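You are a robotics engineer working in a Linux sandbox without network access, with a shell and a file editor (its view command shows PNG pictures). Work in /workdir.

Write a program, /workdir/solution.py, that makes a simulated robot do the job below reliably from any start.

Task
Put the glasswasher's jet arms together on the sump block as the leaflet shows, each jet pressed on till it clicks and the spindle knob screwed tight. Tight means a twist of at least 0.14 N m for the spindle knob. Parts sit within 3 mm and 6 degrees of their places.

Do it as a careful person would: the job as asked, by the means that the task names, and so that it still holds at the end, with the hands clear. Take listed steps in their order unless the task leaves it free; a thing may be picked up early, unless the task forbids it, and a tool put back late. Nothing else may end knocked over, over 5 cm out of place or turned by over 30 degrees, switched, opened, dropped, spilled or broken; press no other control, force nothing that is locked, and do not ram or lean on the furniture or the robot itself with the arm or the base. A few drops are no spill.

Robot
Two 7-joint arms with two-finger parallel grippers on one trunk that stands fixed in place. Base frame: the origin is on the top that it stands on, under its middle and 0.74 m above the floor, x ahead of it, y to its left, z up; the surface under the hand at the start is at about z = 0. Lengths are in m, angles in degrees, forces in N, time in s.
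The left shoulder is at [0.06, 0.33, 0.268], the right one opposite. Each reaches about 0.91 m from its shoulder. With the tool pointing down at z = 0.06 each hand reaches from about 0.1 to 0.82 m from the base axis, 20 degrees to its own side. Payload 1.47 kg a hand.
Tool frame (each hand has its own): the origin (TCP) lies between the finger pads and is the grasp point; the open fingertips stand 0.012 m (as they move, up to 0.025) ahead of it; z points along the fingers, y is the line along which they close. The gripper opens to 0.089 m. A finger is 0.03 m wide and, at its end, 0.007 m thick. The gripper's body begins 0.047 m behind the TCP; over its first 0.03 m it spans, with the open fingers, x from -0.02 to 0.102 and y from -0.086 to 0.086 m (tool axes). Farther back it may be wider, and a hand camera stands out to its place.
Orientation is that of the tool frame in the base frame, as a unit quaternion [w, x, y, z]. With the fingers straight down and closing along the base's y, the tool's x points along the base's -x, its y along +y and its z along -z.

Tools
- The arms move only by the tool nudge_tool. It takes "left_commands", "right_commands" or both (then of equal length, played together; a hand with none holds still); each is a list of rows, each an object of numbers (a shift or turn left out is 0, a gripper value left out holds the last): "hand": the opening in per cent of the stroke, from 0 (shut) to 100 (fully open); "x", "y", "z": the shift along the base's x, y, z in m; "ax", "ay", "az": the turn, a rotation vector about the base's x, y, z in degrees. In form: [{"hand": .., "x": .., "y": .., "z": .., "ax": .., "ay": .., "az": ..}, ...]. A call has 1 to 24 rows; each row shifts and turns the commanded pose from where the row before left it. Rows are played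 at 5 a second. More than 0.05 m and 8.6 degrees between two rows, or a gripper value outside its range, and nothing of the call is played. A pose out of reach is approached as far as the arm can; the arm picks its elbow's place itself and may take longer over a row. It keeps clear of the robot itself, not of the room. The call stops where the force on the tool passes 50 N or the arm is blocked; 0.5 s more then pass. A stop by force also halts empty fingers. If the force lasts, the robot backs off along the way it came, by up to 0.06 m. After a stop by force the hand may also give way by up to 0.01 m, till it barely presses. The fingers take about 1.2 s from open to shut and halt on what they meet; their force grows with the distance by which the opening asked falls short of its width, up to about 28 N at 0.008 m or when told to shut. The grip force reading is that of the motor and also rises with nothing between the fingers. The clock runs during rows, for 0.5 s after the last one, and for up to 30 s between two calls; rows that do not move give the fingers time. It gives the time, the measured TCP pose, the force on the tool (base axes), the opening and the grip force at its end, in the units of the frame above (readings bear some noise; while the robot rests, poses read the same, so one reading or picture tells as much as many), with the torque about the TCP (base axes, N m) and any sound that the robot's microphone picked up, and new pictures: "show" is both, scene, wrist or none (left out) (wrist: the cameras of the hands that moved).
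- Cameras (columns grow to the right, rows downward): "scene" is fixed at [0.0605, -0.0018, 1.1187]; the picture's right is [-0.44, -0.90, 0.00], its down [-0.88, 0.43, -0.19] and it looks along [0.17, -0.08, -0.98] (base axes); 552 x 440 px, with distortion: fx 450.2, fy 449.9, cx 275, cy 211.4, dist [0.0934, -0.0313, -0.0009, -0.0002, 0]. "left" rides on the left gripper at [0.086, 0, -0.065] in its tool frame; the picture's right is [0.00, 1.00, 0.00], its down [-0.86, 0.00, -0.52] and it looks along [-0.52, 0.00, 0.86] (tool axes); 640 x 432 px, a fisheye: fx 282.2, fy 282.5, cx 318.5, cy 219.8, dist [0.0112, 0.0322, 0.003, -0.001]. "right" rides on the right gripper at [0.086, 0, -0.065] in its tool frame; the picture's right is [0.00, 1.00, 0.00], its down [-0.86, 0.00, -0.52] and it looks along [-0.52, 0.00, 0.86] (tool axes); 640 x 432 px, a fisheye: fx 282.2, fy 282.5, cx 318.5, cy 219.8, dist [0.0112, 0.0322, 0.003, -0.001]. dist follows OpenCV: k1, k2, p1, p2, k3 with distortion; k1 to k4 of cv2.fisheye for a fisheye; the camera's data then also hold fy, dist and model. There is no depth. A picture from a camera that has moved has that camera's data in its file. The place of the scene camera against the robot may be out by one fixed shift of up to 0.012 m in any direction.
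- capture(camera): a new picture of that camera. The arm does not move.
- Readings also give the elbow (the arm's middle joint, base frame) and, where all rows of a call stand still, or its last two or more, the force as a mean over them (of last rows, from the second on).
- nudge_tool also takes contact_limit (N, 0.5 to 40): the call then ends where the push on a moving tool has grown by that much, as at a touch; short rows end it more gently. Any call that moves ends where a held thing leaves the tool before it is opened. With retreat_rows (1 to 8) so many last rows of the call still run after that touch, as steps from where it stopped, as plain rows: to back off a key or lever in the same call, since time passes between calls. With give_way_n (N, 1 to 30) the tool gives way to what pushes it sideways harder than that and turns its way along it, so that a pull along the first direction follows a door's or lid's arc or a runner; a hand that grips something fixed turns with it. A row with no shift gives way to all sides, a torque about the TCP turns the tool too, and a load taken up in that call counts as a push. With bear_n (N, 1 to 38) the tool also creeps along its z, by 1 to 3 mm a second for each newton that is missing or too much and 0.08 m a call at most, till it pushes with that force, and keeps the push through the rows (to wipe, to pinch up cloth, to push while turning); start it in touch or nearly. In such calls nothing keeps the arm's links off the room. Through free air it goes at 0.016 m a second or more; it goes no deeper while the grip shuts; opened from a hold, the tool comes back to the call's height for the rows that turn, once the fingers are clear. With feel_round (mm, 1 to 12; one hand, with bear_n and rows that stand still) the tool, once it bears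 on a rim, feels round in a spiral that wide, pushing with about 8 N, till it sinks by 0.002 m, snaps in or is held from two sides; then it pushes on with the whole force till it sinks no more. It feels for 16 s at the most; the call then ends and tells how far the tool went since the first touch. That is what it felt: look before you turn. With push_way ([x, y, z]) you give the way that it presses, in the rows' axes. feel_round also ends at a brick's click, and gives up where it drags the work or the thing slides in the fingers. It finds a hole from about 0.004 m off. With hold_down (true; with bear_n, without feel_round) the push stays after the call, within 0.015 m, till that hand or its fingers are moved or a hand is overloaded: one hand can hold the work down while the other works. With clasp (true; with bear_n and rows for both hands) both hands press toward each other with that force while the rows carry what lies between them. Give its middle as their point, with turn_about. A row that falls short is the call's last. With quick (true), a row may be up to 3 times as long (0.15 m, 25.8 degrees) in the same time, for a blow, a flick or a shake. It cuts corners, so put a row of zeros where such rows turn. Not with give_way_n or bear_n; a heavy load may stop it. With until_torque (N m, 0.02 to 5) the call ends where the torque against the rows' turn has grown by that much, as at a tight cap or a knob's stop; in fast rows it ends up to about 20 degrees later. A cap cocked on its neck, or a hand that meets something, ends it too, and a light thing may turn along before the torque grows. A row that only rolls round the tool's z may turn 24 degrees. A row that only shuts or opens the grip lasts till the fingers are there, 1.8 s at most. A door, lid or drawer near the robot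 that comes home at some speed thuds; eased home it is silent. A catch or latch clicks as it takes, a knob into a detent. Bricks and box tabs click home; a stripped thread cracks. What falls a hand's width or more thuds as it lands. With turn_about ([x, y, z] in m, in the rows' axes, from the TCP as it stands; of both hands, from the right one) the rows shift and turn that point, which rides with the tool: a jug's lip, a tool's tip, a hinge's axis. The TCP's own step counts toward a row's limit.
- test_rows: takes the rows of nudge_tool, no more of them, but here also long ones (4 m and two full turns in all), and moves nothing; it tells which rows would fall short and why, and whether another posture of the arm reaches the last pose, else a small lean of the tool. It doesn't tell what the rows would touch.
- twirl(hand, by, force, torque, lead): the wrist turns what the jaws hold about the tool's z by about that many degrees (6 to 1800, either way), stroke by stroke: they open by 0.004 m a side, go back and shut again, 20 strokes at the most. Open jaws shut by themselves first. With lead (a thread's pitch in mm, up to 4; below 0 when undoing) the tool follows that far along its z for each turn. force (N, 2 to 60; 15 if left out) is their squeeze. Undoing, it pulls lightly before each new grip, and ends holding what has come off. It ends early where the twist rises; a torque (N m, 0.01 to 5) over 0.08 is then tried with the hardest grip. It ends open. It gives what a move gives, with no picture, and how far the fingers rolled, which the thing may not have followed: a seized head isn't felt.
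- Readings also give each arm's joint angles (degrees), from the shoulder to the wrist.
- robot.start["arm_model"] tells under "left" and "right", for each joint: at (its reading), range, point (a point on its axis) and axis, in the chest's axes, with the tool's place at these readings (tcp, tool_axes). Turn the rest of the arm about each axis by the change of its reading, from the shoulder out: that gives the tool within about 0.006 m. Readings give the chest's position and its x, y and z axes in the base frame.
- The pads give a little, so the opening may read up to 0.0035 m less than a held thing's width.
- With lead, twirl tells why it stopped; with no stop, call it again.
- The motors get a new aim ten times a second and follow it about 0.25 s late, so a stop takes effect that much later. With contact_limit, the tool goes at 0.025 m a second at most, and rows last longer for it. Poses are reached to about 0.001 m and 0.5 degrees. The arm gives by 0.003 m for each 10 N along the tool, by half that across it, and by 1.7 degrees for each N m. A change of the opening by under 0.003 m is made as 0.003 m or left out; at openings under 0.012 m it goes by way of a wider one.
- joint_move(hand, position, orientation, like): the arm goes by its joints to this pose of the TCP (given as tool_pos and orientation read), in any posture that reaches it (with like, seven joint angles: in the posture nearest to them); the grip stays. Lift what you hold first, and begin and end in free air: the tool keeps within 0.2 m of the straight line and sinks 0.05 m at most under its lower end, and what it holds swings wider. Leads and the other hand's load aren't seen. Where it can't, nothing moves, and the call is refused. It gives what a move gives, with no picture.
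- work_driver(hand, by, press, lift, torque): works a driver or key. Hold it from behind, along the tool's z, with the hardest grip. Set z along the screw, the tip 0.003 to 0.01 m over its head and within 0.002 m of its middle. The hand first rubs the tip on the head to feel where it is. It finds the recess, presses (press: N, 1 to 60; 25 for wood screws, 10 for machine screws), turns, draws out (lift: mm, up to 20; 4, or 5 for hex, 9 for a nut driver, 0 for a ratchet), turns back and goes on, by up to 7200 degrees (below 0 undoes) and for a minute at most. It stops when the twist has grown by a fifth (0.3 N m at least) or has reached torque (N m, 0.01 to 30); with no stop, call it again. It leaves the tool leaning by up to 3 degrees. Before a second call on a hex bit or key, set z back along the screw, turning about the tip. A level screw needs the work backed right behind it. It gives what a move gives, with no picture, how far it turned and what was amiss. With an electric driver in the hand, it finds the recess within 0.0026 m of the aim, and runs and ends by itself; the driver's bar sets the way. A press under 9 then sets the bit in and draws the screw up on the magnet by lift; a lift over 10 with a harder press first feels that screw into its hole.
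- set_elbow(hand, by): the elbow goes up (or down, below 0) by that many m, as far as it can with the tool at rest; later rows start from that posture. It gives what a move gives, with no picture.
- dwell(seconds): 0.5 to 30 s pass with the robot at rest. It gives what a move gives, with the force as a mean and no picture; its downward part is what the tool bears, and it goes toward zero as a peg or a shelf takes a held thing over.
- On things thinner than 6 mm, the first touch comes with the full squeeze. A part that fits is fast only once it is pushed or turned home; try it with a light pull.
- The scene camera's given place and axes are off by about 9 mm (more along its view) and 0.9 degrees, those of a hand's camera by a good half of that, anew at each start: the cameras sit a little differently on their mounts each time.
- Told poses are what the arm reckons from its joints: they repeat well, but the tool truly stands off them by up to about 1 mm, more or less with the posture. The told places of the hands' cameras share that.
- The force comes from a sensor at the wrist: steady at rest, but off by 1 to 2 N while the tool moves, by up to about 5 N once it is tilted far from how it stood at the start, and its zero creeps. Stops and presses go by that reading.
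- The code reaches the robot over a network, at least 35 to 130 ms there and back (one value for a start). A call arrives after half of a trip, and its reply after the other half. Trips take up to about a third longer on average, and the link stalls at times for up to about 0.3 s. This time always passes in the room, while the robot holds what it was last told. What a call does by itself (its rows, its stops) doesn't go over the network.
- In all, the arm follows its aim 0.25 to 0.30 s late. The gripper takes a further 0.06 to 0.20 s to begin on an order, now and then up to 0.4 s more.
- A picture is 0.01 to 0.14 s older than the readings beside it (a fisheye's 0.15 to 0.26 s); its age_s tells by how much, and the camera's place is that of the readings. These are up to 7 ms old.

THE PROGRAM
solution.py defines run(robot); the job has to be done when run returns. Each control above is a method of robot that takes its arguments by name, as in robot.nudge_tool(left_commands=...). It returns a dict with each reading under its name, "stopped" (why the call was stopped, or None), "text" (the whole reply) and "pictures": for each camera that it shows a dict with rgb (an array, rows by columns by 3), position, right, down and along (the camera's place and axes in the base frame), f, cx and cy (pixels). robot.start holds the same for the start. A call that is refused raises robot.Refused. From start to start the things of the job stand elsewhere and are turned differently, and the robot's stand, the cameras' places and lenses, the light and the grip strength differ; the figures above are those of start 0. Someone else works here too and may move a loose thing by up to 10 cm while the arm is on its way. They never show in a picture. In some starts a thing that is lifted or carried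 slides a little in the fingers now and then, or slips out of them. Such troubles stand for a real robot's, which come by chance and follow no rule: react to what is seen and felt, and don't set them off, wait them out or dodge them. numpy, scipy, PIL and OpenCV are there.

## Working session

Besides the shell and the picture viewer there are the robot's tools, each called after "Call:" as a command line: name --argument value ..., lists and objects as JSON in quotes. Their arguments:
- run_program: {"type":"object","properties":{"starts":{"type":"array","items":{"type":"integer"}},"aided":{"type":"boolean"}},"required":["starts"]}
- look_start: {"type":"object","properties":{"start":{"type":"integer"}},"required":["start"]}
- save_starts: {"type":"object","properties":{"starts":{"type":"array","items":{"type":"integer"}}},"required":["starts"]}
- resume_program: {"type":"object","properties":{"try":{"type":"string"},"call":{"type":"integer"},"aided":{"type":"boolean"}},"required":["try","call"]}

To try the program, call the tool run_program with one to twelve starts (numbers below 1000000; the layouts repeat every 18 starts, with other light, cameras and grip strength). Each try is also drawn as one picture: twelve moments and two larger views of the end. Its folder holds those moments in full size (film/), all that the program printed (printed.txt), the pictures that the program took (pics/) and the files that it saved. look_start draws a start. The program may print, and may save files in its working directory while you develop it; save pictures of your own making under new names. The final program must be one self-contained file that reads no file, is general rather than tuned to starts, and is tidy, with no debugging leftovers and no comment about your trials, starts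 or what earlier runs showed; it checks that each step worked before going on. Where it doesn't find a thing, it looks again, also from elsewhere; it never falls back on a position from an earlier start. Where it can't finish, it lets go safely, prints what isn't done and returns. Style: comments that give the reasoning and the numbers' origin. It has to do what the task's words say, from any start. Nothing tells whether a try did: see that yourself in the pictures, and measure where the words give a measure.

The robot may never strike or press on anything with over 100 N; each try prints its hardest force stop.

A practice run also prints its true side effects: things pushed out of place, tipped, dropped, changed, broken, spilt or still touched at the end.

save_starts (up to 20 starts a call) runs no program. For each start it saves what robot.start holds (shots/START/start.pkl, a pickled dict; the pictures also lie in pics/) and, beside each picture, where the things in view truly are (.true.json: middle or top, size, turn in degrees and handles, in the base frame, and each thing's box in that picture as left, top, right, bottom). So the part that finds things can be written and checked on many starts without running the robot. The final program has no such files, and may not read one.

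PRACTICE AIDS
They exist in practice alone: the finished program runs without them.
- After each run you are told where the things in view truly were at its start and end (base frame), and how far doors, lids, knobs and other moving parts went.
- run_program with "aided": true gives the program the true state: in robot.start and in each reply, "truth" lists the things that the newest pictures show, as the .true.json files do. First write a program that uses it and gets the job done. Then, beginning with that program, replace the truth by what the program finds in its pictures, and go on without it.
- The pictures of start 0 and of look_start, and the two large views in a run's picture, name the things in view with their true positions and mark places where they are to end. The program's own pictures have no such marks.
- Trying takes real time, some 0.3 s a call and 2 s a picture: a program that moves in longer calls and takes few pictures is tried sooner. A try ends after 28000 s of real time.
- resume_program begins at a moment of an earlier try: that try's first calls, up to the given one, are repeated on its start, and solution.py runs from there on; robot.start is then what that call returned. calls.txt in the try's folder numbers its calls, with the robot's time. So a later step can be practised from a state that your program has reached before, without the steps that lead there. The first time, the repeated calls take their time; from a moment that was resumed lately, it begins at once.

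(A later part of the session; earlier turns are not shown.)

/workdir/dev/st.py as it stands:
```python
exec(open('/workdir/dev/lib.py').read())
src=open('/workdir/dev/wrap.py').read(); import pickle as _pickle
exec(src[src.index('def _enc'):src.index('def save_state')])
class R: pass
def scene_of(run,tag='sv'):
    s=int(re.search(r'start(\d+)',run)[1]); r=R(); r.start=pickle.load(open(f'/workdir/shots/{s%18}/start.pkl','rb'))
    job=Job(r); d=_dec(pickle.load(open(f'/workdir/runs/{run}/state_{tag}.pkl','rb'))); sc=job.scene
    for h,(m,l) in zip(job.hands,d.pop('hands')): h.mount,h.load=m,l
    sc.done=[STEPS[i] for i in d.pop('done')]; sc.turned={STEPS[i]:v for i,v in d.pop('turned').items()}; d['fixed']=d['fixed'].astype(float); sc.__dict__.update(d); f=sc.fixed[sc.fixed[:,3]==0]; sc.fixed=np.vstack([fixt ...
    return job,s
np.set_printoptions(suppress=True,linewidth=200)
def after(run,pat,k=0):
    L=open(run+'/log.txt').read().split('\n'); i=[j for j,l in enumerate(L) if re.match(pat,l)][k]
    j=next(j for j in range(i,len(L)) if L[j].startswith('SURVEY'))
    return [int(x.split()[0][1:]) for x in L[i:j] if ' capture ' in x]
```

View /workdir/runs/070_start219/film.png

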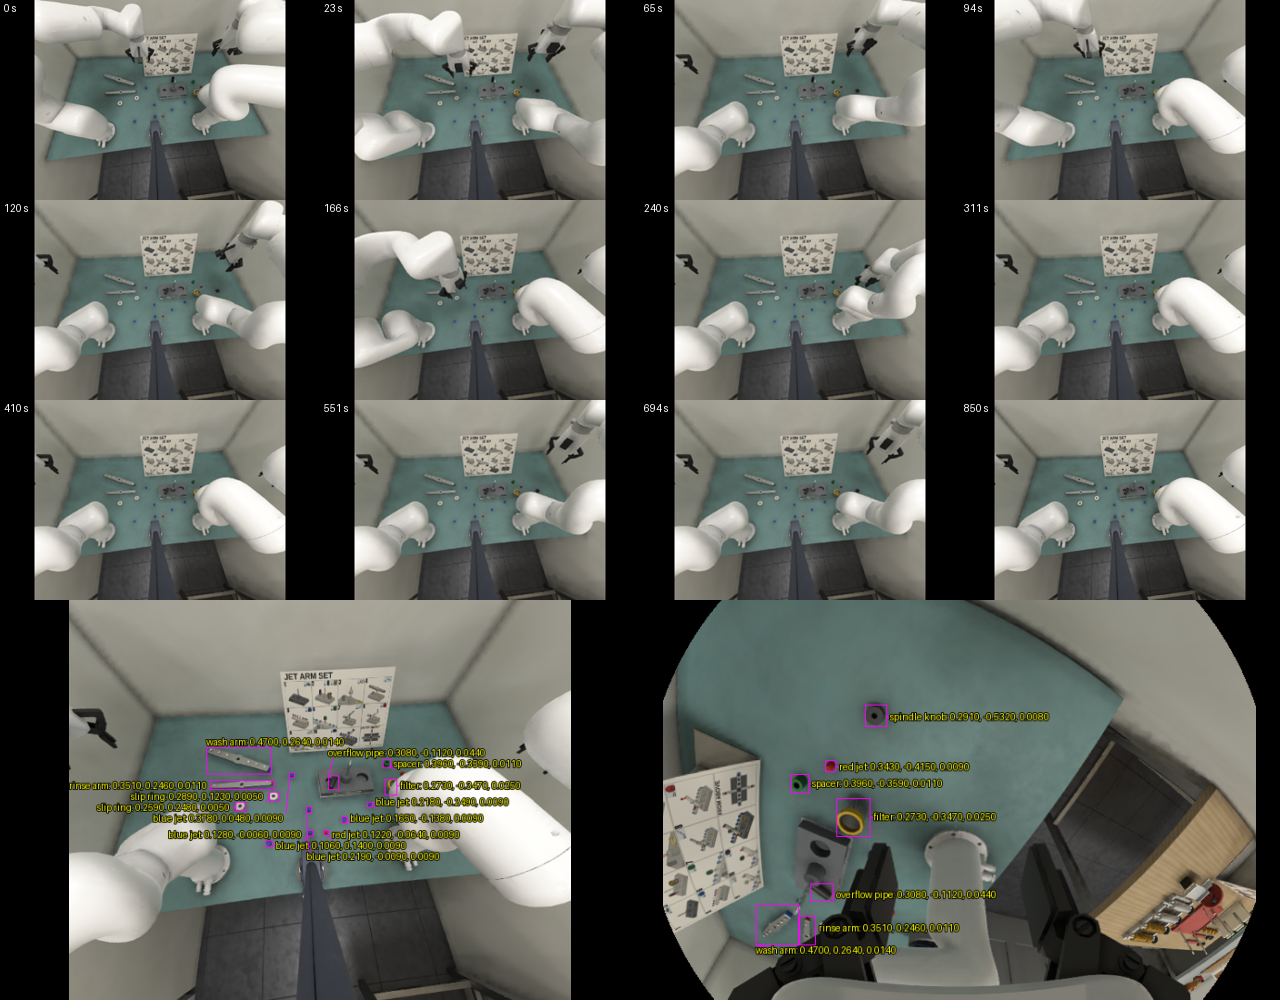

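```bash
cd /workdir; cut -c1-220 runs/070_start219/calls.txt | sed -n 25,75p; ls runs/070_start219/pics | grep -v json | tr '\n' ' '; cat runs/069_start219/printed.txt | cut -c1-200
```

```text
25 37.0 s nudge_tool
26 37.0 s capture
27 41.9 s joint_move
28 43.5 s nudge_tool
29 44.3 s nudge_tool
30 44.4 s capture
31 46.3 s joint_move
32 48.1 s nudge_tool
33 48.9 s nudge_tool
34 48.9 s capture
35 50.9 s joint_move
36 51.7 s nudge_tool
37 52.5 s nudge_tool
38 52.5 s capture
39 65.2 s joint_move
40 67.5 s joint_move
41 69.8 s nudge_tool
42 69.9 s test_rows
43 71.5 s nudge_tool
44 72.3 s nudge_tool
45 72.3 s capture
46 74.9 s test_rows
47 75.7 s nudge_tool
48 77.2 s nudge_tool
49 78.6 s nudge_tool
50 80.5 s nudge_tool
51 82.3 s joint_move
52 84.8 s joint_move
53 86.6 s joint_move
54 88.9 s joint_move
55 89.7 s nudge_tool
56 90.5 s nudge_tool
57 90.5 s capture
58 92.8 s joint_move
59 93.6 s nudge_tool
60 94.4 s nudge_tool
61 94.4 s capture
62 98.5 s joint_move
63 99.3 s nudge_tool
64 100.1 s nudge_tool
65 100.1 s capture
66 102.4 s joint_move
67 104.0 s nudge_tool
68 104.8 s nudge_tool
69 104.8 s capture
70 107.3 s joint_move
71 108.1 s nudge_tool
72 108.9 s nudge_tool
73 109.0 s capture
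74 111.1 s joint_move
75 113.2 s joint_move
000_left.png 000_right.png 000_scene.png 006_left.png 011_left.png 016_left.png 021_left.png 025_left.png 031_right.png 036_right.png 041_right.png 045_right.png 054_right.png 069_left.png 074_left.png 079_left.png 083_left.png 088_left.png 096_right.png 101_right.png 105_right.png 110_right.png 116_left.png 120_left.png 125_left.png 129_left.png 136_right.png 140_right.png 146_right.png 150_right.png 157_right.png 165_right.png 171_left.png 176_left.png 180_left.png 184_left.png 189_left.png 195_right.png 200_right.png 204_right.png 208_right.png 214_left.png 218_left.png 222_left.png 227_left.png 233_right.png 237_right.png 243_right.png 247_right.png 254_right.png 261_right.png 268_left.png 272_left.png 276_left.png 280_left.png 285_left.png 291_right.png 295_right.png 299_right.png 304_right.png 309_left.png 314_left.png 318_left.png 322_left.png 328_right.png 333_right.png 338_right.png 342_right.png 349_left.png 353_left.png 357_left.png 361_left.png 365_left.png 372_right.png 376_right.png 380_right.png 384_right.png 390_left.png 394_left.png 398_left.png 402_left.png 408_right.png 412_right.png 418_right.png 422_right.png 429_left.png 433_left.png 437_left.png 441_left.png 445_left.png 451_right.png 456_right.png 460_right.png 464_right.png 469_left.png 473_left.png 478_left.png 482_left.png 488_right.png 492_right.png 497_right.png 501_right.png 508_right.png 515_right.png Trouble: the filter does not go in.
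Trouble: the filter does not go in.
Trouble: the filter does not go in.
Trouble: the filter is no longer between the fingers.
Trouble: the filter does not go in.
Trouble: the filter does not go in.
Not done: fit the filter, fit the slip ring, fit the wash arm, fit the blue jet, fit the blue jet, fit the blue jet, fit the blue jet, fit the blue jet, fit the blue jet, fit the spacer, fit the rinse
```

```bash
cd /workdir; sed -n 118,400p src/f_find.py; sed -n 135,170p src/b_kit.py
```

```text
def rims_of(profile):
    return join(*(arc(radius / 1000, z / 1000, count=24)[:, 0] for radius, z in profile))


def coloured_rims(view, part):
    """Points round the stretch of a part that has its colour: of the filter, what shows of its collar."""
    if part.kind is not FILTER:
        return part.carry(rims_of(part.kind.profile))
    edges = edges_of(part, view)[:, 0]
    return part.carry(edges[np.hypot(edges[:, 0], edges[:, 1]) > FILTER.radius - 0.001])


def likeness(view, thing):
    """How well a patch of the part's colour fills just the part's outline; None if out of sight."""
    rims = coloured_rims(view, thing)
    if view.sees(rims).mean() < 0.9:
        return None
    pixels = view.project(rims)
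    pad = 4 + int(0.006 * view.lens["f"] / np.linalg.norm(thing.pos - view.pos))
    corner = np.maximum(pixels.min(0).astype(int) - pad - 1, 0)
    end = pixels.max(0).astype(int) + pad + 2
    window = np.s_[corner[1]:end[1], corner[0]:end[0]]
    colour, bench = (colour_maps(view)[name][window] for name in (thing.kind.colour, "bench"))

    def filled(outline):
        mask = np.zeros(colour.shape, np.uint8)
        corners = cv2.convexHull(np.round((outline - corner) * 16).astype(np.int32))
        return cv2.fillConvexPoly(mask, corners, 1, cv2.LINE_8, 4)

    inside = filled(pixels)
    away = cv2.distanceTransform(1 - inside, cv2.DIST_L2, 3)
    around = (away > 1.5) & (away <= pad)
    inside = cv2.erode(inside, np.ones((2, 2), np.uint8))
    if thing.kind is FILTER and thing.local(view.pos)[2] < FILTER.height:
        # Seen from its foot, the mesh hides most of the collar.
        inside &= 1 - filled(view.project(thing.carry(rims_of(FILTER.profile[:2]))))
    elif thing.kind in (RING, FILTER):
        inside &= 1 - filled(view.project(thing.carry(arc(thing.kind.bore, thing.kind.height)[:, 0])))
    if not inside.any() or not around.any():
        return None
    # The bench around it tells a real part from its drawing in the leaflet.
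    score = (colour[inside > 0].mean() * max(1 - 2.5 * colour[around].mean(), 0)
             * ramp(bench[around].mean(), 0.0, 0.35))
    if thing.kind is FILTER and thing.fallen:
        # Little of its collar may show, so its grey mesh has to speak for it as well.
        mesh = view.project(thing.carry(line(0.015 * UP, 0.03 * UP, 8)[:, 0]))
        score *= 0.6 + 2 * view.sample(mesh, colour_maps(view)["grey"]).mean()
    return score


def has_colour(view, part):
    core = part.carry(arc(part.kind.radius / 2, part.kind.height / 2)[:, 0])
    return view.sample(view.project(core), colour_maps(view)[part.kind.colour]).mean() > 0.4


def shifted_to(view, pixel, part, middle=None):
    """The part so shifted on the bench that a point of it, or else its colour, lies behind a pixel."""
    way, middle = view.ray(pixel), coloured_rims(view, part).mean(0) if middle is None else middle
    return Thing(part.kind, part.pos + view.pos + way * (middle[2] - view.pos[2]) / way[2] - middle, part.rot)


def poses_in(view, kind, tilts):
    """How parts of this kind would rest if the patches of their colour were such parts."""
    mask = (colour_maps(view)[kind.colour] * view.open_pixels() > 0.5).astype(np.uint8)
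    _, labels, boxes, middles = cv2.connectedComponentsWithStats(mask)
    depth = cv2.distanceTransform(mask, cv2.DIST_L2, 3)
    peaks = np.argwhere((depth == cv2.dilate(depth, np.ones((15, 15)))) & (depth > 3))
    poses = [resting(kind, (0, 0), yaw, tilt) for tilt in tilts
             for yaw in (range(0, 360, 20) if tilt % 180 else (0,))]

    def size(pixel, pixels):
        """The length on the bench of so many pixels, against the part's diameter."""
        way = view.ray(pixel)
        distance = (kind.height / 2 - view.pos[2]) / way[2] if way[2] < -0.3 else 0
        return pixels * distance / view.lens["f"] / (2 * kind.radius)

    longest = 1.6 * math.hypot(1, kind.height / (2 * kind.radius))
    spots = [(pixel, poses) for box, pixel in zip(boxes[1:], middles[1:])
             if 0.6 < size(pixel, max(box[2:4])) < longest]
    # A part that has merged with a shadow or a neighbour still shows as a bulge of its own width.
    spots += [(vec(u, v), poses[:1]) for v, u in peaks if 0.7 < size(vec(u, v), 2 * depth[v, u]) < 1.4
              and size(vec(u, v), max(boxes[labels[v, u], 2:4])) > longest]
    return [shifted_to(view, pixel, shifted_to(view, pixel, part))
            for pixel, parts in spots for part in parts]


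def find_round(views, kind, tilts, taken, least):
    """Parts of this kind on the bench with their scores, the best first, clear of `taken` things."""
    rated = []
    for part in (part for view in views for part in poses_in(view, kind, tilts)):
        if any(covers(other, part.middle) for other in taken):
            continue
        scores = [score for view in views if apart(view.pos, part.pos) < 1.8 * view.pos[2]
                  and (score := likeness(view, part)) is not None]
        if scores:
            # Other things hide a part from some sides, so the better half of the views decides.
            rated.append((np.mean(sorted(scores)[len(scores) // 2:]), part))
    found = []
    for score, part in sorted(rated, key=lambda pair: -pair[0]):
        if score > least and all(apart(part.middle, other.middle) > 1.7 * kind.radius for _, other in found):
            found.append((score, part))
    return found


def patch_outline(view, part):
    """The outline, to a third of a pixel, of the patch of the part's colour that is nearest to it."""
    mask = (colour_maps(view)[part.kind.colour] * view.open_pixels()).astype(np.float32)
    mask = (cv2.resize(mask, None, fx=3, fy=3) > 0.5).astype(np.uint8)
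    outlines = [(contour[:, 0] - 1) / 3 for contour in cv2.findContours(
        mask, cv2.RETR_EXTERNAL, cv2.CHAIN_APPROX_NONE)[0] if len(contour) > 150]
    return min(outlines, key=lambda pixels: np.linalg.norm(pixels.mean(0) - view.project(part.middle)),
               default=None)


def match_outline(view, outline, part):
    """Shifts a part onto an outline; gives how far they still differ (px) and the part so shifted.

    They are compared by how far each reaches in 36 directions. Blur may shrink a patch all round.
    """
    ways = unit(arc(1, 0)[:, 0, :2])
    for _ in range(2):
        pixels = view.project(coloured_rims(view, part))
        gaps = (outline @ ways.T).max(0) - (pixels @ ways.T).max(0)
        shift = 2 * gaps @ ways / len(ways)
        part = shifted_to(view, view.project(part.middle) + shift, part, part.middle)
    return np.std(gaps - ways @ shift) + 0.1 * abs(gaps.mean() + 1), part


def socket_sign(view, part):
    """For a jet whose foot would face the camera, 1 if its dark socket shows and -1 if not; else 0."""
    if part.kind not in (BLUE_JET, RED_JET) or unit(part.local(view.pos))[2] > -0.5:
        return 0
    inner, outer = (view.sample(view.project(part.carry(arc(radius, 0)[:, 0]))).mean()
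                    for radius in (0.002, 0.006))
    return 1 if inner < 0.8 * outer else -1


def rests(part, tilt, yaws):
    """The part at rest with this tilt and its middle where it is, in each of the yaws if that matters."""
    for yaw in yaws if tilt % 180 else (part.yaw,):
        pose = resting(part.kind, part.middle, yaw, tilt)
        yield Thing(part.kind, pose.pos + (part.middle - pose.middle) * (1, 1, 0), pose.rot)


def fit_loose(view, part):
    span, spin = max(0.009, part.kind.height / 3 * part.fallen), 5 if 10 < part.tilt < 170 else 0
    return fit_thing([view], part, (0.003, 0.003, 0, 0, 0, spin), ((0, span, 0.001), (1, span, 0.001)))


def nipples_missing(view, arm):
    """The share of an arm's nipples for which the picture shows nothing but bench, 5 mm either way."""
    spots = arm.carry(np.array([[vec(side * x + off, 0, arm.kind.height + NIPPLE_HEIGHT / 2)
                                 for off in np.linspace(-0.005, 0.005, 5)]
                                for x in arm.kind.nipples for side in (1, -1)]))
    bench = view.sample(view.project(spots[view.sees(spots[:, 2])]), colour_maps(view)["bench"])
    return bench.min(1).mean() if len(bench) else 0


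def fit_loose_arm(view, arm):
    """Fits an arm as it ought to lie and, unless that is convincing, in all the ways in which it can fall."""
    level = standing(arm.kind, arm.pos * (1, 1, 0), arm.yaw)
    upright = fit_thing([view], level, (0.003, 0.003, 0, 0, 0, 2),
                        ((0, 0.009, 0.0015), (1, 0.015, 0.001), (5, 1.8, 0.6)), level.rot)
    # An upright arm shows 60 per cent of these edges or more, one that is upside down about half.
    if upright[1] > 0.6:
        return upright
    search = (0, 0.009, 0.003), (1, 0.015, 0.0015), (4, 4, 2), (5, 2.1, 0.7)
    # One of its ends may have come to lie on something else.
    propped = fit_thing([view], Thing(arm.kind, level.pos + 0.008 * UP, level.rot),
                        (0.002, 0.002, 0.002, 1, 2, 1), search + ((2, 0.008, 0.004),), level.rot)
    fallen = [fit_thing([view], pose, (0.002, 0.002, 0, 2 * (tilt > 90), 1, 1), search, level.rot)
              for tilt in arm.kind.tilts for pose in rests(arm, tilt, (arm.yaw, arm.yaw + 180))]

    def rating(fit):
        seen, worth = fit
        if 75 < seen.tilt < 105:
            # Few edges tell which way its nipples point.
            return worth - 0.3 * nipples_missing(view, seen)
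        # Its two faces look much alike, but it rests flat on the one and askew on the other.
        return worth + 0.12 * (fit is upright) - (10 < seen.tilt < 130 or seen.tilt > 170)

    seen, worth = max([upright, propped, *fallen], key=rating)
    # A slanting look tells heights badly: an arm that seems sunk into the bench is lying on it.
    return upright[0] if seen.pos[2] < 0 else seen, worth


def rate_by_edges(view, part):
    """Ways of resting as (rating, worth, part), by the share of their edges that is found."""
    tilts = (0, *part.kind.tilts)
    # Seen from afar and end on, one that lies may have passed for one that stands a little way off.
    nearby = [pose for _, pose in find_round([view], part.kind, tilts, [], 0.4)
              if apart(pose.middle, part.middle) < part.kind.height]
    for pose in chain([part], nearby, *(rests(part, tilt, range(0, 360, 15)) for tilt in tilts)):
        seen, worth = fit_loose(view, pose)
        # Turned end for end, the filter and the knob have much the same edges. The filter's collar
        # has to be yellow, though, and upside down the knob shows a collar that is hard to find.
        hint = min(likeness(view, seen) or 0, 0.8) if part.kind is FILTER else 0.25 * (seen.tilt > 170)
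        yield worth + hint + 0.1 * (pose is part), worth, seen


def rate_by_outline(view, part, outline):
    """Edges that are found speak for a way of resting, an outline that differs speaks against it."""
    seen, worth = fit_loose(view, part)
    fits = [(seen, worth, 0.1 - min(match_outline(view, outline, seen)[0], 1.2))]
    for tilt in (0, *part.kind.tilts):
        poses = rests(part, tilt, range(0, 360, 6))
        misfit, pose = min((match_outline(view, outline, pose) for pose in poses), key=lambda pair: pair[0])
        fits.append((*fit_thing([view], pose, (0.001, 0.001, 0, 0, 0, 0)), -min(misfit, 1.2)))
    return [(worth + bonus + 0.3 * socket_sign(view, seen), worth, seen)
            for seen, worth, bonus in fits if apart(seen.middle, part.middle) < 0.03]


def find_again(view, part):
    """A loose part as a close look shows it, however it rests, or None if it is not there."""
    if isinstance(part.kind, JetArm):
        seen, worth = fit_loose_arm(view, part)
        return seen if worth > 0.4 else None
    # Black parts merge with their shadows, and of the filter only the collar has a colour.
    outline = None if part.kind in (PIPE, KNOB, FILTER) else patch_outline(view, part)
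    rated = rate_by_edges(view, part) if outline is None else rate_by_outline(view, part, outline)
    rating, worth, seen = max(rated, key=lambda entry: entry[0], default=(0, 0, None))
    return seen if worth > 0.4 or rating > 1 else None


def shift_along(view, arm, span, image, low, high):
    """The arm so shifted along itself that an image is low at some of its points and high at others."""
    shifts = np.arange(-span, span + 1e-4, 0.00025)[:, None] * vec(1, 0, 0)
    low, high = (arm.carry(shifts[:, None] + edges[:, 0]) for edges in (low, high))
    contrast = view.sample(view.project(high), image).mean(1) - view.sample(view.project(low), image).mean(1)
    contrast *= view.sees(high).mean(1) > 0.5
    # In log units the contrasts sought are 0.3 or more; a tenth may be no more than grain.
    return Thing(arm.kind, arm.carry(shifts[contrast.argmax()]), arm.rot) if contrast.max() > 0.1 else arm


def align_by_nipple(view, arm, x):
    """Finds how far along itself an arm stands, which its long straight edges do not tell."""
    kind, logs, span = arm.kind, np.log(view.rgb + 10), 0.003
    radius, foot, eye = kind.nipple_radius, vec(x, 0, kind.height), arm.local(view.pos)
    if abs(x) == max(kind.nipples):
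        # Against glare a nipple's top may pass for its side, but nothing passes for the cap next to
        # it. Its colour begins 1 mm past the steel's top edge and, seen from outside, 2 mm under it.
        end = vec(math.copysign(kind.reach, x), 0, kind.height - 0.002 * (eye[0] / x > kind.reach / abs(x)))
        border, out = line(end - (0, 0.004, 0), end + (0, 0.004, 0), 7), vec(np.sign(x), 0, 0)
        capped = shift_along(view, arm, 0.005, np.ptp(logs, axis=2), border + 0.0003 * out,
                             border + 0.0017 * out)
        arm, span = capped, span if capped is arm else 0.0015
    # The nipple's side is in shade, and darker than its top and the steel round its foot.
    facing = bearing(eye - foot)
    side = join(*(arc(radius, z, facing - 50, 100, 7) for z in np.linspace(0.001, 0.0045, 4)))
    beside = join(arc(radius + 0.0012, 0, facing - 90, 180, 14),
                  arc(radius - 0.0012, NIPPLE_HEIGHT, facing - 70, 140, 10))
    return shift_along(view, arm, span, logs.mean(2), side + foot, beside + foot)


def covers(thing, pos):
    """Whether a place on the bench is taken up by that thing."""
    x, y, _ = thing.local(pos)
    if isinstance(thing.kind, Round):
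        return apart(thing.middle, pos) < thing.kind.radius + apart(thing.middle, thing.pos) + 0.005
    if isinstance(thing.kind, JetArm):
        return abs(x) < thing.kind.reach + CAP_LENGTH + 0.008 and abs(y) < thing.kind.radius
    if thing.kind == "leaflet":
        return x > 0 and abs(y) < LEAFLET_WIDTH / 2 + 0.005
    return abs(x) < BLOCK_HALF[0] + PLATE_RIM and abs(y) < BLOCK_HALF[1] + PLATE_RIM



def standing(kind, pos, yaw=0.0):
    return Thing(kind, np.array(pos, float), turn("z", yaw))


def resting(kind, pos, yaw, tilt):
    """A part at rest with its foot over `pos`, so far tilted toward `yaw`, or an arm to the right of it."""
    sine, cosine = math.sin(math.radians(tilt)), math.cos(math.radians(tilt))
    foot = max(radius * sine - z * cosine for radius, z in kind.profile) / 1000 if tilt else 0
    axis = "x" if isinstance(kind, JetArm) else "y"
    return Thing(kind, vec(pos[:2], foot), turn("z", yaw) @ turn(axis, tilt))


def settled(part):
    """How a part comes to rest when it is let go just over the bench."""
    tilt = min((0, *part.kind.tilts), key=lambda tilt: abs(tilt - part.tilt))
    return resting(part.kind, part.pos, part.yaw, tilt)
```

```bash
cd /workdir; cat src/h_room.py; sed -n 1,56p src/i_scene.py; sed -n 254,330p src/i_scene.py
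```

```text
# ---------------------------------------------------------------------------- keeping clear
# What is in the way is kept as balls, rows of (x, y, z, radius); most are bare points.

def balls(points, radius=0.0):
    points = np.reshape(points, (-1, 3))
    return np.c_[points, np.full(len(points), radius)]


def face(half_length, half_width, z):
    """Points all over a level rectangle, too close together for a fingertip to get between them."""
    x, y = (np.linspace(-half, half, 2 + int(2 * half / 0.01)) for half in (half_length, half_width))
    return np.array(list(product(x, y, [z])))


def surface(thing):
    """Points on a thing wherever a hand that comes from above could meet it."""
    kind = thing.kind
    if isinstance(kind, Round):
        radii, heights = np.array(kind.profile, float).T / 1000
        levels = np.union1d(heights, np.arange(0, kind.height, 0.012))
        points = [arc(np.interp(z, heights, radii), z, count=24)[:, 0] for z in levels]
    elif isinstance(kind, JetArm):
        top = np.vstack([arm_edges(kind)[:, 0],
                         face(kind.reach + CAP_LENGTH, kind.half_widths[1], kind.height)])
        points = [top, top * (1, 1, 0)] if thing.fallen else [top]
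    elif kind == "block":
        points = [face(*BLOCK_HALF, BLOCK_TOP), face(*np.add(BLOCK_HALF, PLATE_RIM), PLATE_TOP),
                  arc(0.021, BOSS_TOP)[:, 0],
                  *(arc(0.006, z, count=8)[:, 0] for z in np.arange(SPINDLE_TOP, BOSS_TOP, -0.01))]
    else:
        half = vec(0, LEAFLET_WIDTH / 2, 0)
        slope = np.linspace(vec(0, 0, 0.004), vec(LEAFLET_DEPTH, 0, LEAFLET_HEIGHT), 40)
        points = [np.linspace(at - half, at + half, 36) for at in slope]
    return balls(thing.carry(np.vstack(points)))


def post(pos, foot, radius, top):
    """An upright post with a wider foot, given as its radius and height."""
    shaft = pos + np.outer(np.arange(0, top, 0.015), UP)
    return np.vstack([balls(pos + arc(*foot, count=60)[:, 0]), balls(shaft, radius)])


def fixtures(hands, bench):
    """The walls at the bench's edges, the camera mast and the arms' own bases, as pictures show them."""
    far, right, left = bench
    corners = [vec(-0.1, right, 0), vec(far, right, 0), vec(far, left, 0), vec(-0.1, left, 0)]
    found = [balls(line(a + z * UP, b + z * UP, int(apart(a, b) / 0.025))[:, 0])
             for a, b in zip(corners, corners[1:]) for z in np.arange(0.02, 0.7, 0.04)]
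    found.append(post(np.zeros(3), (0.05, 0.05), 0.035, 0.8))
    for hand in hands:
        # A base is 64 mm in radius, but the robot's own control keeps off it, and more so higher up.
        base = post(hand.arm.shoulder * (1, 1, 0), (FLANGE.radius, FLANGE.height), 0.068, 0.3)
        base[base[:, 2] > 0.1, 3] += 0.005
        found.append(base)
    return np.vstack(found)


def load_box(load):
    points = surface(load)[:, :3]
    low, high = points.min(0), points.max(0)
    return [(low[0], high[0], low[1], high[1], high[2])]


def clearance(obstacles, pos, rot, boxes):
    """The least distance between boxes in the tool frame and the obstacles, up to 5 cm."""
    local = (obstacles[:, :3] - pos) @ rot
    # The gripper is 0.16 m long; what lies farther back only matters to the arm.
    near = (np.abs(local[:, :2]) < 0.25).all(1) & (local[:, 2] > -0.16)
    x, y, z = local[near].T[:, :, None]
    x0, x1, y0, y1, front = np.transpose(boxes)
    gaps = np.maximum([np.maximum(x0 - x, x - x1), np.maximum(y0 - y, y - y1), z - front], 0)
    return (np.linalg.norm(gaps, axis=0) - obstacles[near, 3:]).min(initial=0.05)


def links(arm, joints):
    """Balls along an arm from its elbow to its gripper; its tubes and joints are 0.11 m thick."""
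    tcp, tool, points, _ = arm.forward(joints)
    # The motor that rolls the gripper stands out behind the wrist, to 0.32 m from the TCP.
    bends = points[3], points[5], tcp - 0.265 * tool[:, 2], points[6]
    return balls(np.vstack([np.linspace(a, b, 2 + int(np.linalg.norm(a - b) / 0.06))
                            for a, b in zip(bends, bends[1:])]), 0.055)


def arm_clearance(obstacles, arm, joints):
    own = links(arm, joints)
    underside = (own[:, 2] - own[:, 3]).min()
    # The arm is bound to stand close to its own base, and keeps clear of that by itself.
    high = obstacles[(obstacles[:, 2] + obstacles[:, 3] > underside - 0.05)
                     & (np.hypot(*(obstacles[:, :2] - arm.shoulder[:2]).T) > 0.01)]
    # Bare points count as 2 cm thick: those of a wall are far apart, and known to 1 cm only.
    gaps = np.linalg.norm(high[:, None, :3] - own[:, :3], axis=-1) - np.maximum(high[:, 3:], 0.02) - own[:, 3]
    return gaps.min(initial=underside)


def parking(hand, walls=None):
    """Joints that fold an arm away, as far to its own side as the walls allow, if they are known."""
    for swing in (10,) if walls is None else (65, 50, 35, 20, 10):
        yaw = swing if hand.side == "left" else -swing
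        pos, rot = vec(hand.arm.shoulder[:2], 0.33) + 0.27 * heading(yaw), pointing_down(yaw + 180)
        if swing == 10 or clearance(walls, pos, rot, gripper_boxes(STROKE)) > 0.03:
            return hand.arm.solve(pos, rot)


def resting_arm(arm, joints):
    """An arm as an obstacle to the other one, with its gripper and camera."""
    pos, rot, points, axes = arm.forward(joints)
    gripper = [pos + rot @ vec(x, 0, z) for x, z in ((0, -0.02), (0, -0.1), (0.06, -0.08))]
    # The shoulder's and the elbow's motors stand out sideways from the upper arm.
    upper = [np.linspace(arm.shoulder, points[3], 7) + side * axes[1] for side in (-0.06, 0, 0.06)]
    # The robot's own control wants some room between its arms.
    return np.vstack([balls(upper, 0.058), links(arm, joints), balls(gripper, 0.075)]) + (0, 0, 0, 0.008)


def lowest(pos, rot, boxes):
    """The height of the boxes' lowest corner."""
    x0, x1, y0, y1, front = np.transpose(boxes)
    corners = np.array([(x, y, front) for x in (x0, x1) for y in (y0, y1)])
    return pos[2] + np.einsum("i,cib->cb", rot[2], corners).min()


# A swing by the joints may sink 5 cm; from this height it still clears the spindle with the
# longest load. The lower ones are for the edge of an arm's reach.
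TRAVEL_HEIGHTS = (0.29, 0.25, 0.22)


def way_out(rot):
    """How a hand draws back for each metre that it rises: along its own axis, if that is steep."""
    back = -rot[:, 2]
    return vec(back[:2] / max(back[2], 2 * math.hypot(*back[:2])), 1)


@dataclass
class Approach:
    """A way for a hand to come down to a pose in a straight line."""
    hand: Hand
    pos: np.ndarray
    rot: np.ndarray
    posture: np.ndarray     # the joints at travel height
    opening: float
    room: float             # between the hand and the nearest obstacle, up to 12 mm

    def back(self, rise):
        """The place on the way in that lies so much higher."""
        return self.pos + rise * way_out(self.rot)


def posture_over(arm, pos, rot):
    """The joints that hold the tool at travel height, drawn back from a pose."""
    for height in TRAVEL_HEIGHTS:
        joints = arm.solve(pos + (height - pos[2]) * way_out(rot), rot)
        if joints is not None:
            return joints
    return None


def approaches(hand, poses, opening, obstacles, least=0.002):
    """The poses that a hand can come down to with this opening, the best first.

    `poses` are (place, axes, penalty); a penalty of 1 weighs as much as 1 mm less room.
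    """
    rated, boxes = [], gripper_boxes(opening)
    for pos, rot, penalty in poses:
        # The wrist is in the middle of its range when the camera looks back at the shoulder.
        roll = abs(wrap(yaw_of(rot) - bearing(hand.arm.shoulder - pos)))
        if roll < 165 and apart(pos, hand.arm.shoulder) < 0.85 and lowest(pos, rot, boxes[10:]) > 0.008:
            room = min(clearance(obstacles, pos, rot, boxes), 0.012)
            if room >= least:
                rated.append((penalty + roll / 60 - 1000 * room, pos, rot, room))
    for _, pos, rot, room in sorted(rated, key=lambda entry: entry[0]):
        joints = hand.arm.solve(pos, rot)
        posture = None if joints is None else posture_over(hand.arm, pos, rot)
        way = Approach(hand, pos, rot, posture, opening, room)
        if (way.posture is not None
                and min(arm_clearance(obstacles, hand.arm, at) for at in (joints, way.posture)) > 0.005
                and min(clearance(obstacles, way.back(rise), rot, boxes)
                        for rise in np.arange(0.03, 0.2, 0.03)) >= least):
            yield way


def grip_pose(part, yaw, lean=0.0, stretch=0.0):
    """Where the tool has to stand to hold a part.

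    A leaning finger comes down on one corner, so the part is taken nearer to that corner. With a
    `stretch` of 1 it is taken as far toward the other corner as the pads still cover it, and a
    little lower to make up for that. A steep lean is chosen for want of room, and always stretches.
    """
    rot, slant = pointing_down(yaw, lean), abs(math.sin(math.radians(lean)))
    low, cover = (0.0015, part.middle[2]) if part.fallen else (part.pos[2] + part.kind.grip, 0.006)
    stretch = 1 if abs(lean) > 25 and not part.fallen else stretch
    low = np.interp(stretch, (0.5, 1), (low, max(low - 0.0015, 0.0005)))
    along = np.interp(stretch, (0, 1), (0.0165 - 0.014 * min(abs(lean) / 35, 1),
                                        min(cover / max(slant, 0.01), 0.029)))
    on_pads = vec((0.0165 - along) * (1 if lean >= 0 else -1), 0, tip_lead(2 * part.kind.radius))
    return vec(part.middle[:2], low + along * slant) - rot @ on_pads, rot


def righting_pose(part, lean):
    """A grip on a fallen part that leaves its foot standing out, so that it can be set down on it."""
    pos, rot = grip_pose(part, part.yaw + 180, lean)
    along = 0.012 + math.sin(math.radians(part.tilt)) * max(0.0045, part.kind.height - 0.024)
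    tips = part.pos + along * heading(part.yaw)
    return vec((tips - rot[:, 2] * tip_lead(2 * part.kind.radius))[:2], pos[2]), rot


def face_pose(arm, side, opening):
    """A grip on a fallen arm's hub by its two faces, from the rim that is uppermost.

    The hand can roll by about 45 degrees before the links of its lower finger touch the bench.
    """
    axes = turn("z", arm.yaw) @ turn("x", min(arm.tilt, 135))
    rot = axes @ turn("x", -90) @ pointing_down(side)
    # The finger on the top face passes 4 mm from the rim, and is 7 mm thick.
    pad = arm.carry(vec(0, arm.kind.radius, arm.kind.height)) + 0.004 * axes[:, 2]
    depth = min(arm.kind.radius, (pad[2] + 0.007 * axes[2, 2] - 0.001) / -rot[2, 2])
    return pad - opening / 2 * axes[:, 2] + (depth - tip_lead(opening)) * rot[:, 2], rot


def girth(part, pos, rot):
    """How wide a part is between the fingers of a tool in this pose."""
    if part.fallen:
        return np.ptp(surface(part)[:, :3] @ rot[:, 1])
    kind, beyond = part.kind, abs(part.local(pos)[0]) - 0.0165
    return kind.width_at(beyond) if isinstance(kind, JetArm) and beyond > kind.radius else 2 * kind.radius


def landing_pose(load, width, pos, yaw, lean):
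    """Where the tool has to stand for its load to touch the bench with its foot over a place."""
    rot = pointing_down(yaw, lean)
    if isinstance(load.kind, JetArm) and abs(load.rot[1, 2]) > 0.7:
        # Held by its faces, an arm is rolled toward its bottom, onto which it topples from 65 degrees.
        rot = rot @ turn("x", -math.copysign(48, load.rot[1, 2]))
    drop = min(load.pos @ rot[2], (surface(load)[:, :3] @ rot[2]).min(),
               lowest(np.zeros(3), rot, gripper_boxes(width)[:10]) - 0.001)
    return vec((pos - rot @ load.pos)[:2], -drop), rot


def tool_pose(load, pos, yaw, tilt=np.eye(3)):
    """Where the tool has to stand for its load to stand at a place, upright or so tilted."""
    rot = tilt @ turn("z", yaw) @ load.rot.T
    return pos - rot @ load.pos, rot


def under_fingertips(kind, lean):
    """A part as it stands to a hand that presses on its top with shut fingers and this lean."""
    rot = pointing_down(0, lean)
    # Leaning fingers press with their lower corner; off the part's axis that would make it jam.
    contact = rot @ vec(0.014 * np.sign(lean), 0, tip_lead(0))
    return standing(kind, (0, 0, 0)).seen_from(kind.height * UP - contact, rot)


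def load_of(kind, lean):
    """How a part will sit in a hand that takes it with this lean."""
    part = standing(kind, (0, 0, 0))
    return part.seen_from(*grip_pose(part, 0, lean))


# ----------------------------------------------------------------------- the leaflet's steps

@dataclass(frozen=True, eq=False)
class Step:
    """One part to be fitted, `x` along the thing that takes it and with its foot on `level`."""
    kind: object
    x: float
    level: float
    yaw: float = 0.0        # against the block
    arm: "Step" = None      # for a jet, the step that mounts its arm

    @property
    def entry(self):
        """The height at which its foot first meets what takes it."""
        if self.arm:
            return self.level + NIPPLE_HEIGHT
        return BLOCK_TOP if self.kind in WELLS else SPINDLE_TOP

    @property
    def release(self):
        """The height of its foot when it is let go.

        Below 0.088 the gripper's body would land on the spindle, so from there a part slides down.
        Under a jet, its arm rocks over the rim of the part below, 15 mm from the spindle.
        """
        if self.arm:
            return self.level - (abs(self.x) - 0.015) * math.tan(math.radians(self.arm.kind.play))
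        if self.kind is KNOB:
            return THREAD_START
        return self.level if self.x else max(self.level, 0.088)


def jet_steps(kind, arm):
    return [Step(kind, side * x, arm.level + arm.kind.height, arm=arm)
            for x in arm.kind.nipples for side in (1, -1)]


# Each level on the spindle is the one below plus the height of the part on it.
WASH = Step(WASH_ARM, 0, 0.075)
RINSE = Step(RINSE_ARM, 0, 0.117, yaw=90)
STEPS = [Step(PIPE, WELLS[PIPE][0], WELL_FLOOR), Step(FILTER, WELLS[FILTER][0], WELL_FLOOR),
         Step(RING, 0, BOSS_TOP), WASH, *jet_steps(BLUE_JET, WASH), Step(SPACER, 0, 0.095),
         RINSE, *jet_steps(RED_JET, RINSE), Step(RING, 0, 0.131), Step(KNOB, 0, 0.141)]

# A lean lets a hand reach nearer to its shoulder or farther from it. At 33 and -60 degrees its
# body all but touches the bench. Parts are fitted with a slight one wherever that will do.
LEANS = (0, 8, -8, 15, -15, 22, -22, 28, 33, -45, -55)
FITTING_LEANS = LEANS[:5]
STEEPEST = -60


def strain(hand, pos, lean=0):
    """How awkward a place is for a hand, which is at its best upright and 0.4 m from its shoulder."""
    reach = np.linalg.norm((pos - hand.arm.shoulder)[..., :2], axis=-1)
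    return np.maximum(np.abs(reach - 0.4), 0.1) + abs(lean) / 30


    def ways_to_set_down(self, hand, lean, holds):
        """Ways to free places where the load can be righted or taken with one of the `holds`."""
        load, kind, obstacles = hand.load, hand.load.kind, self.obstacles(hand)
        low = obstacles[obstacles[:, 2] < 0.2]
        places = np.mgrid[0.12:0.6:0.03, -0.6:0.6:0.03, 0:1].reshape(3, -1).T
        room = np.array([(np.hypot(*(low[:, :2] - place[:2]).T) - low[:, 3]).min() for place in places])
        # The jet arms will sweep 0.14 m round the spindle; a hand needs 5 cm more to come down.
        room = np.minimum(room, np.linalg.norm(places - self.block.pos, axis=1) - 0.15)
        effort = strain(hand, places) + np.min([strain(taker, places, lean) for taker, lean in holds], 0)
        for index in np.argsort(0.2 * effort - np.minimum(room, 0.08))[:60]:
            place = places[index]
            if room[index] < kind.radius + 0.015 or covers(self.leaflet, place):
                continue
            poses = [(*landing_pose(load, hand.width, place, yaw, lean), 0) for yaw in range(0, 360, 15)]
            for way in approaches(hand, poses, hand.width + 0.011, obstacles, 0.006):
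                part = settled(Thing(kind, place, way.rot @ load.rot))
                onward = ((ways for _, ways, _ in self.plans_to_right(part)) if part.fallen
                          else (self.ways_to_pick(part, *hold) for hold in holds))
                if clearance(obstacles, way.pos, way.rot, load_box(load)) > 0.02 and any(map(any, onward)):
                    yield way
                    break

    def in_the_way(self, step):
        """Loose parts that no hand could come down on once this step's arm is on the spindle."""
        seat = self.seat(step)
        # The arm turns a few degrees as it is worked on, and its jets stand on top of it.
        arm = [surface(standing(step.kind, seat.pos + rise * UP, seat.yaw + turned))
               for turned in (-8, 0, 8) for rise in (0, 0.012)]
        return [part for part in self.loose if part.kind is not step.kind
                and apart(part.pos, seat.pos) < 0.25
                and not any(any(self.ways_to_pick(part, hand, lean, arm))
                            for lean in LEANS[:3] for hand in self.hands)]
```

```bash
cd /workdir; cat src/g_hand.py | sed -n 60,300p; cat dev/build.sh; ls dev | tail -70 | tr '\n' ' '; cat dev/dr.sh dev/case.sh
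```

```text
class Hand:
    """An arm with its gripper and camera."""

    def __init__(self, robot, side):
        self.robot, self.side = robot, side
        self.arm = Kinematics(robot.start, side)
        self.mount = np.zeros(6)
        self.load = None        # what it holds, as a Thing in the tool frame
        self.lean = 0           # the lean with which it took that
        self.girth = 0.0        # the opening at which it holds that
        self.heard = ""
        self.note(robot.start)
        self.aim = self.pos, self.rot       # the commanded pose, to which rows are added

    def note(self, reply):
        self.reply = reply
        self.pos = np.array(reply[self.side + "_tool_pos"])
        w, x, y, z = reply[self.side + "_orientation"]
        self.rot = Rotation.from_quat([x, y, z, w]).as_matrix()
        self.width = reply[self.side + "_width"]
        self.force = np.array(reply[self.side + "_contact_force"])
        self.joints = np.radians(reply[self.side + "_joint angles"])
        self.heard += str(reply.get("heard", ""))
        return reply

    def check_grip(self):
        if self.load and self.width < self.girth - 0.003:
            name, self.girth = self.load.kind.name, self.width
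            # On a thing the grip reads 20 N or more; fingers that are still closing read next to none.
            if self.width > 0.003 and self.reply[self.side + "_grasp_force"] > 10:
                raise Trouble(f"the {name} has slid in the fingers")
            self.load = None
            raise Trouble(f"the {name} is no longer between the fingers")

    def play(self, rows, **options):
        """Plays rows; tells whether they ran to their end."""
        for first in range(0, len(rows), 24):
            commands = {self.side + "_commands": rows[first:first + 24]}
            reply = self.note(self.robot.nudge_tool(**commands, **options))
            stopped = reply["stopped"] or "out of reach" in reply["text"]
            if stopped or "bear_n" in options:
                self.aim = self.pos, self.rot
            self.check_grip()
            if stopped:
                return False
        return True

    def rows(self, *poses, step=0.04):
        """Rows in straight lines through the poses, within the limits of 0.05 m and 8.6 degrees."""
        rows, here = [], self.aim
        for pos, rot in poses:
            shift = pos - here[0]
            spin = Rotation.from_matrix(rot @ here[1].T).as_rotvec(degrees=True)
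            count = math.ceil(max(np.linalg.norm(shift) / step, np.linalg.norm(spin) / 8, 1e-6))
            rows += [dict(zip(("x", "y", "z", "ax", "ay", "az"),
                              (vec(shift, spin) / count).tolist()))] * count
            here = pos, rot
        return rows

    def reaches(self, *poses):
        """Whether the robot itself would follow straight lines through the poses."""
        rows = self.rows(*poses)[:24]
        return "fall short" not in self.robot.test_rows(**{self.side + "_commands": rows})["text"]

    def try_move(self, pos, rot=None, step=0.04, **options):
        pose = pos, self.aim[1] if rot is None else rot
        rows = self.rows(pose, step=step)
        self.aim = pose
        return self.play(rows, **options)

    def move(self, pos, rot=None):
        if not self.try_move(pos, rot) and np.linalg.norm(self.pos - pos) > 0.003:
            raise HeldUp(f"the {self.side} hand was held up on its way")

    def straddle(self, pos, rot, kind):
        """Goes down with a finger on either side of a part."""
        if not self.try_move(pos, rot, contact_limit=5) and self.pos[2] > pos[2] + 0.002:
            raise Trouble(f"the fingers met something beside the {kind.name}")

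    def lower(self, depth, force, step=0.04):
        """Goes straight down by `depth`, or till it meets that force."""
        return self.try_move(self.aim[0] - depth * UP, step=step, contact_limit=force)

    def press_home(self, depth, force):
        """Goes down by up to `depth` and presses till something snaps, or with that force.

        Gives whether it snapped, and how far under its first height it ended.
        """
        self.play([{}])
        top, idle, self.heard = self.pos[2], self.force[2], ""
        self.lower(depth, 3, step=0.0015)
        # Left to itself the arm would drift outward as it gives and drag the work along. So it
        # goes in steps of 3 mm, about 4 N each, and aims as far inward as it is made to drift.
        start, drift = self.aim[0], self.arm.drift(self.joints)
        for push in np.arange(0.003, 0.04, 0.003):
            aim = start - push * UP
            if ("snap" in self.heard or self.force[2] - idle > force or top - self.pos[2] > depth + 0.005
                    or not self.try_move(aim - drift * (self.pos[2] - aim[2] - 0.001))):
                break
        # The arm is wound up like a spring, and would jump down if the fingers opened now.
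        bottom = self.pos[2]
        self.try_move(vec(start[:2], bottom + 0.002))
        return "snap" in self.heard, top - bottom

    def twirl(self, kind, torque, lead):
        """Screws on the part between the fingers for a minute; tells whether it got that tight."""
        reply = self.note(self.robot.twirl(hand=self.side, by=1800, force=20, torque=torque, lead=lead))
        self.aim = self.pos, self.rot
        # The fingers end a little wider than what they have turned.
        if self.width < 2 * kind.radius:
            raise Trouble(f"the {kind.name} is not between the fingers")
        return "torque asked" in str(reply["stopped"])

    def set_opening(self, width):
        self.play([{"hand": float(np.clip(100 * width / STROKE, 0, 100))}])

    def swing(self, joints):
        """Goes to a posture by the joints; tells whether it got there."""
        pos, rot = self.arm.forward(joints)[:2]
        x, y, z, w = Rotation.from_matrix(rot).as_quat().tolist()
        try:
            stopped = self.note(self.robot.joint_move(
                hand=self.side, position=pos.tolist(), orientation=[w, x, y, z],
                like=np.degrees(joints).tolist()))["stopped"]
        except self.robot.Refused:
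            return False
        self.aim = (self.pos, self.rot) if stopped else (pos, rot)
        self.check_grip()
        return not stopped

    def look(self):
        # A still row first, since the fisheye's picture is up to 0.26 s old.
        self.play([{}])
        picture = self.robot.capture(camera=self.side)["pictures"][self.side]
        return View(picture, self.pos, self.rot, self.width, self.mount)

    def held(self):
        """Its load in the base frame."""
        return Thing(self.load.kind, self.pos + self.rot @ self.load.pos, self.rot @ self.load.rot)

    def hold(self, thing):
        self.load, self.girth = thing.seen_from(self.pos, self.rot), self.width


#!/bin/bash
# build.sh [extra dev files]: concatenates the sources (and dev files) into solution.py
cd /workdir; cat src/*.py "$@" > solution.py; python -m py_compile solution.py && wc -l solution.py
t_black.py t_black2.py t_c.py t_c2.py t_c3.py t_c9a.py t_c9b.py t_c9c.py t_c9d.py t_c9e.py t_c9f.py t_c9g.py t_drops.py t_dry.py t_ends.py t_ends2.py t_ends3.py t_ends4.py t_fa.py t_face.py t_h158.py t_map.py t_n158.py t_nat.py t_nip.py t_nip2.py t_nip3.py t_nip4.py t_nip5.py t_nip6.py t_nip7.py t_plan.py t_prop.py t_riv.py t_riv2.py t_seated.py t_slide.py t_sq.py t_survey.py t_sv.py t_tamp.py t_tilt.py t_tmp.py t_yaw.py te_a.txt te_b.txt tr.sh tw1.py tw2.py tw3.py wrap.py wrap2.py x1.py x10.py x11.py x12.py x13.py x14.py x15.py x16.py x17.py x18.py x2.py x3.py x4.py x5.py x6.py x7.py x8.py x9.py #!/bin/bash
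cd /workdir/runs; for r in $1*; do echo "== $r"; awk '/^STEP [0-9]/{on=0} /^DROPPED/{on=1; printf "%s |", $0; next} !on && /^Trouble|^Not/{print "   pre:",$0} /^TRUTH/{t=$0; gsub(/TRUTH|[(),]/,"",t); printf "%s |", t} on && /^PICK/{printf " P(%s,t%s,l%s)", substr($0,match($0,/ (left|right) /)+1,1), $(NF-4), $NF} on && /^SETDOWN/{printf " S%s",$NF} on && /^Trouble/{sub(/Trouble: /,""); printf " {%s}", substr($0,1,38)} /^RESULT/{print " => "$NF; on=0} /^Traceback/{print}' $r/log.txt; done
#!/bin/bash
cd /workdir; python dev/blob.py $1 $2 | tail -1; echo "WHICH='${2:4:1}'" >> dev/_blob.py; dev/build.sh dev/_blob.py dev/x14.py dev/wrap.py dev/wrap2.py
```

```bash
cd /workdir; grep -h "Trouble" runs/0{56,62,64,69,70}_*/printed.txt | sort | uniq -c | sort -rn; grep -l "no longer between" runs/0{56,62,64,69,70}_*/printed.txt | wc -l; ls -d runs/0{56,62,64,69,70}_* | wc -l; cat dev/drops.py | head -80; ls runs/070_start219/film
```

```text
      7 Trouble: the red jet does not click.
      6 Trouble: the fingers did not close on the blue jet as they should.
      5 Trouble: the filter does not go in.
      4 Trouble: the filter is not where it was.
      4 Trouble: the blue jet cannot be brought to its seat.
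      3 Trouble: the wash arm is no longer between the fingers.
      3 Trouble: the overflow pipe is not where it was.
      2 Trouble: the slip ring is no longer between the fingers.
      2 Trouble: the rinse arm sits askew in the fingers.
      2 Trouble: the rinse arm is no longer between the fingers.
      2 Trouble: the red jet is no longer between the fingers.
      2 Trouble: the fingers met something beside the rinse arm.
      2 Trouble: the blue jet is no longer between the fingers.
      2 Trouble: no overflow pipe is to be seen.
      1 Trouble: the wash arm has slid in the fingers.
      1 Trouble: the spindle knob has slid in the fingers.
      1 Trouble: the spindle is not where it was.
      1 Trouble: the rinse arm does not go in.
      1 Trouble: the red jet has come off its nipple.
      1 Trouble: the overflow pipe is no longer between the fingers.
      1 Trouble: the overflow pipe has slid in the fingers.
      1 Trouble: the fingers did not close on the spindle knob as they should.
      1 Trouble: the fingers did not close on the slip ring as they should.
      1 Trouble: the fingers did not close on the red jet as they should.
      1 Trouble: the filter is no longer between the fingers.
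      1 Trouble: the blue jet has tipped in the fingers.
      1 Trouble: the blue jet has slid in the fingers.
11
38
exec(open('/workdir/dev/st.py').read())
def last_truth(run):
    log=open(f'/workdir/runs/{run}/log.txt').read(); n=int(re.search(r'STATE drop after call (\d+)',log)[1])
    fs=[f for f in sorted(glob.glob(f'/workdir/runs/{run}/snap_*'),key=lambda f:int(f.split('_')[-2])) if int(f.split('_')[-2])<=n]
    # the captures of the last two rounds
    nums=[int(f.split('_')[-2]) for f in fs]; k=len(nums)-1
    while k>0 and nums[k]-nums[k-1]<=9 and len(nums)-k<18: k-=1
    nums=nums[k:]; out={}
    for m in nums:
        for t in snap(f'/workdir/runs/{run}',m).truth or []:
            if t['name'] in [k.name for k in ROUND_KINDS]: out[(t['name'],tuple(np.round(np.array(t['centre'][:2])/0.004)))]=t
    return nums,list(out.values())
if sys.argv[0].endswith('drops.py'):
  for run in sys.argv[1:]:
    nums,T=last_truth(run); job,_=scene_of(run,'drop'); print(run,nums)
    found=[p for p in job.scene.loose if isinstance(p.kind,Round)]
    for t in sorted(T,key=lambda t:t['name']):
        p=min(found,key=lambda p:apart(p.middle,t['centre'])); d=apart(p.middle,t['centre'])
        print('  ',t['name'],t['centre'],'tilt',t['tilt'],'->',(p.kind.name,round(d*1e3,1),round(p.tilt),round(p.yaw)) if d<0.03 else None)
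    print('   false',[(p.kind.name,p.middle.round(3),round(p.tilt)) for p in found if min(apart(p.middle,t['centre']) for t in T)>0.03])
00_0s.png
01_23s.png
02_65s.png
03_94s.png
04_120s.png
05_166s.png
06_240s.png
07_311s.png
08_410s.png
09_551s.png
10_694s.png
11_850s.png
```

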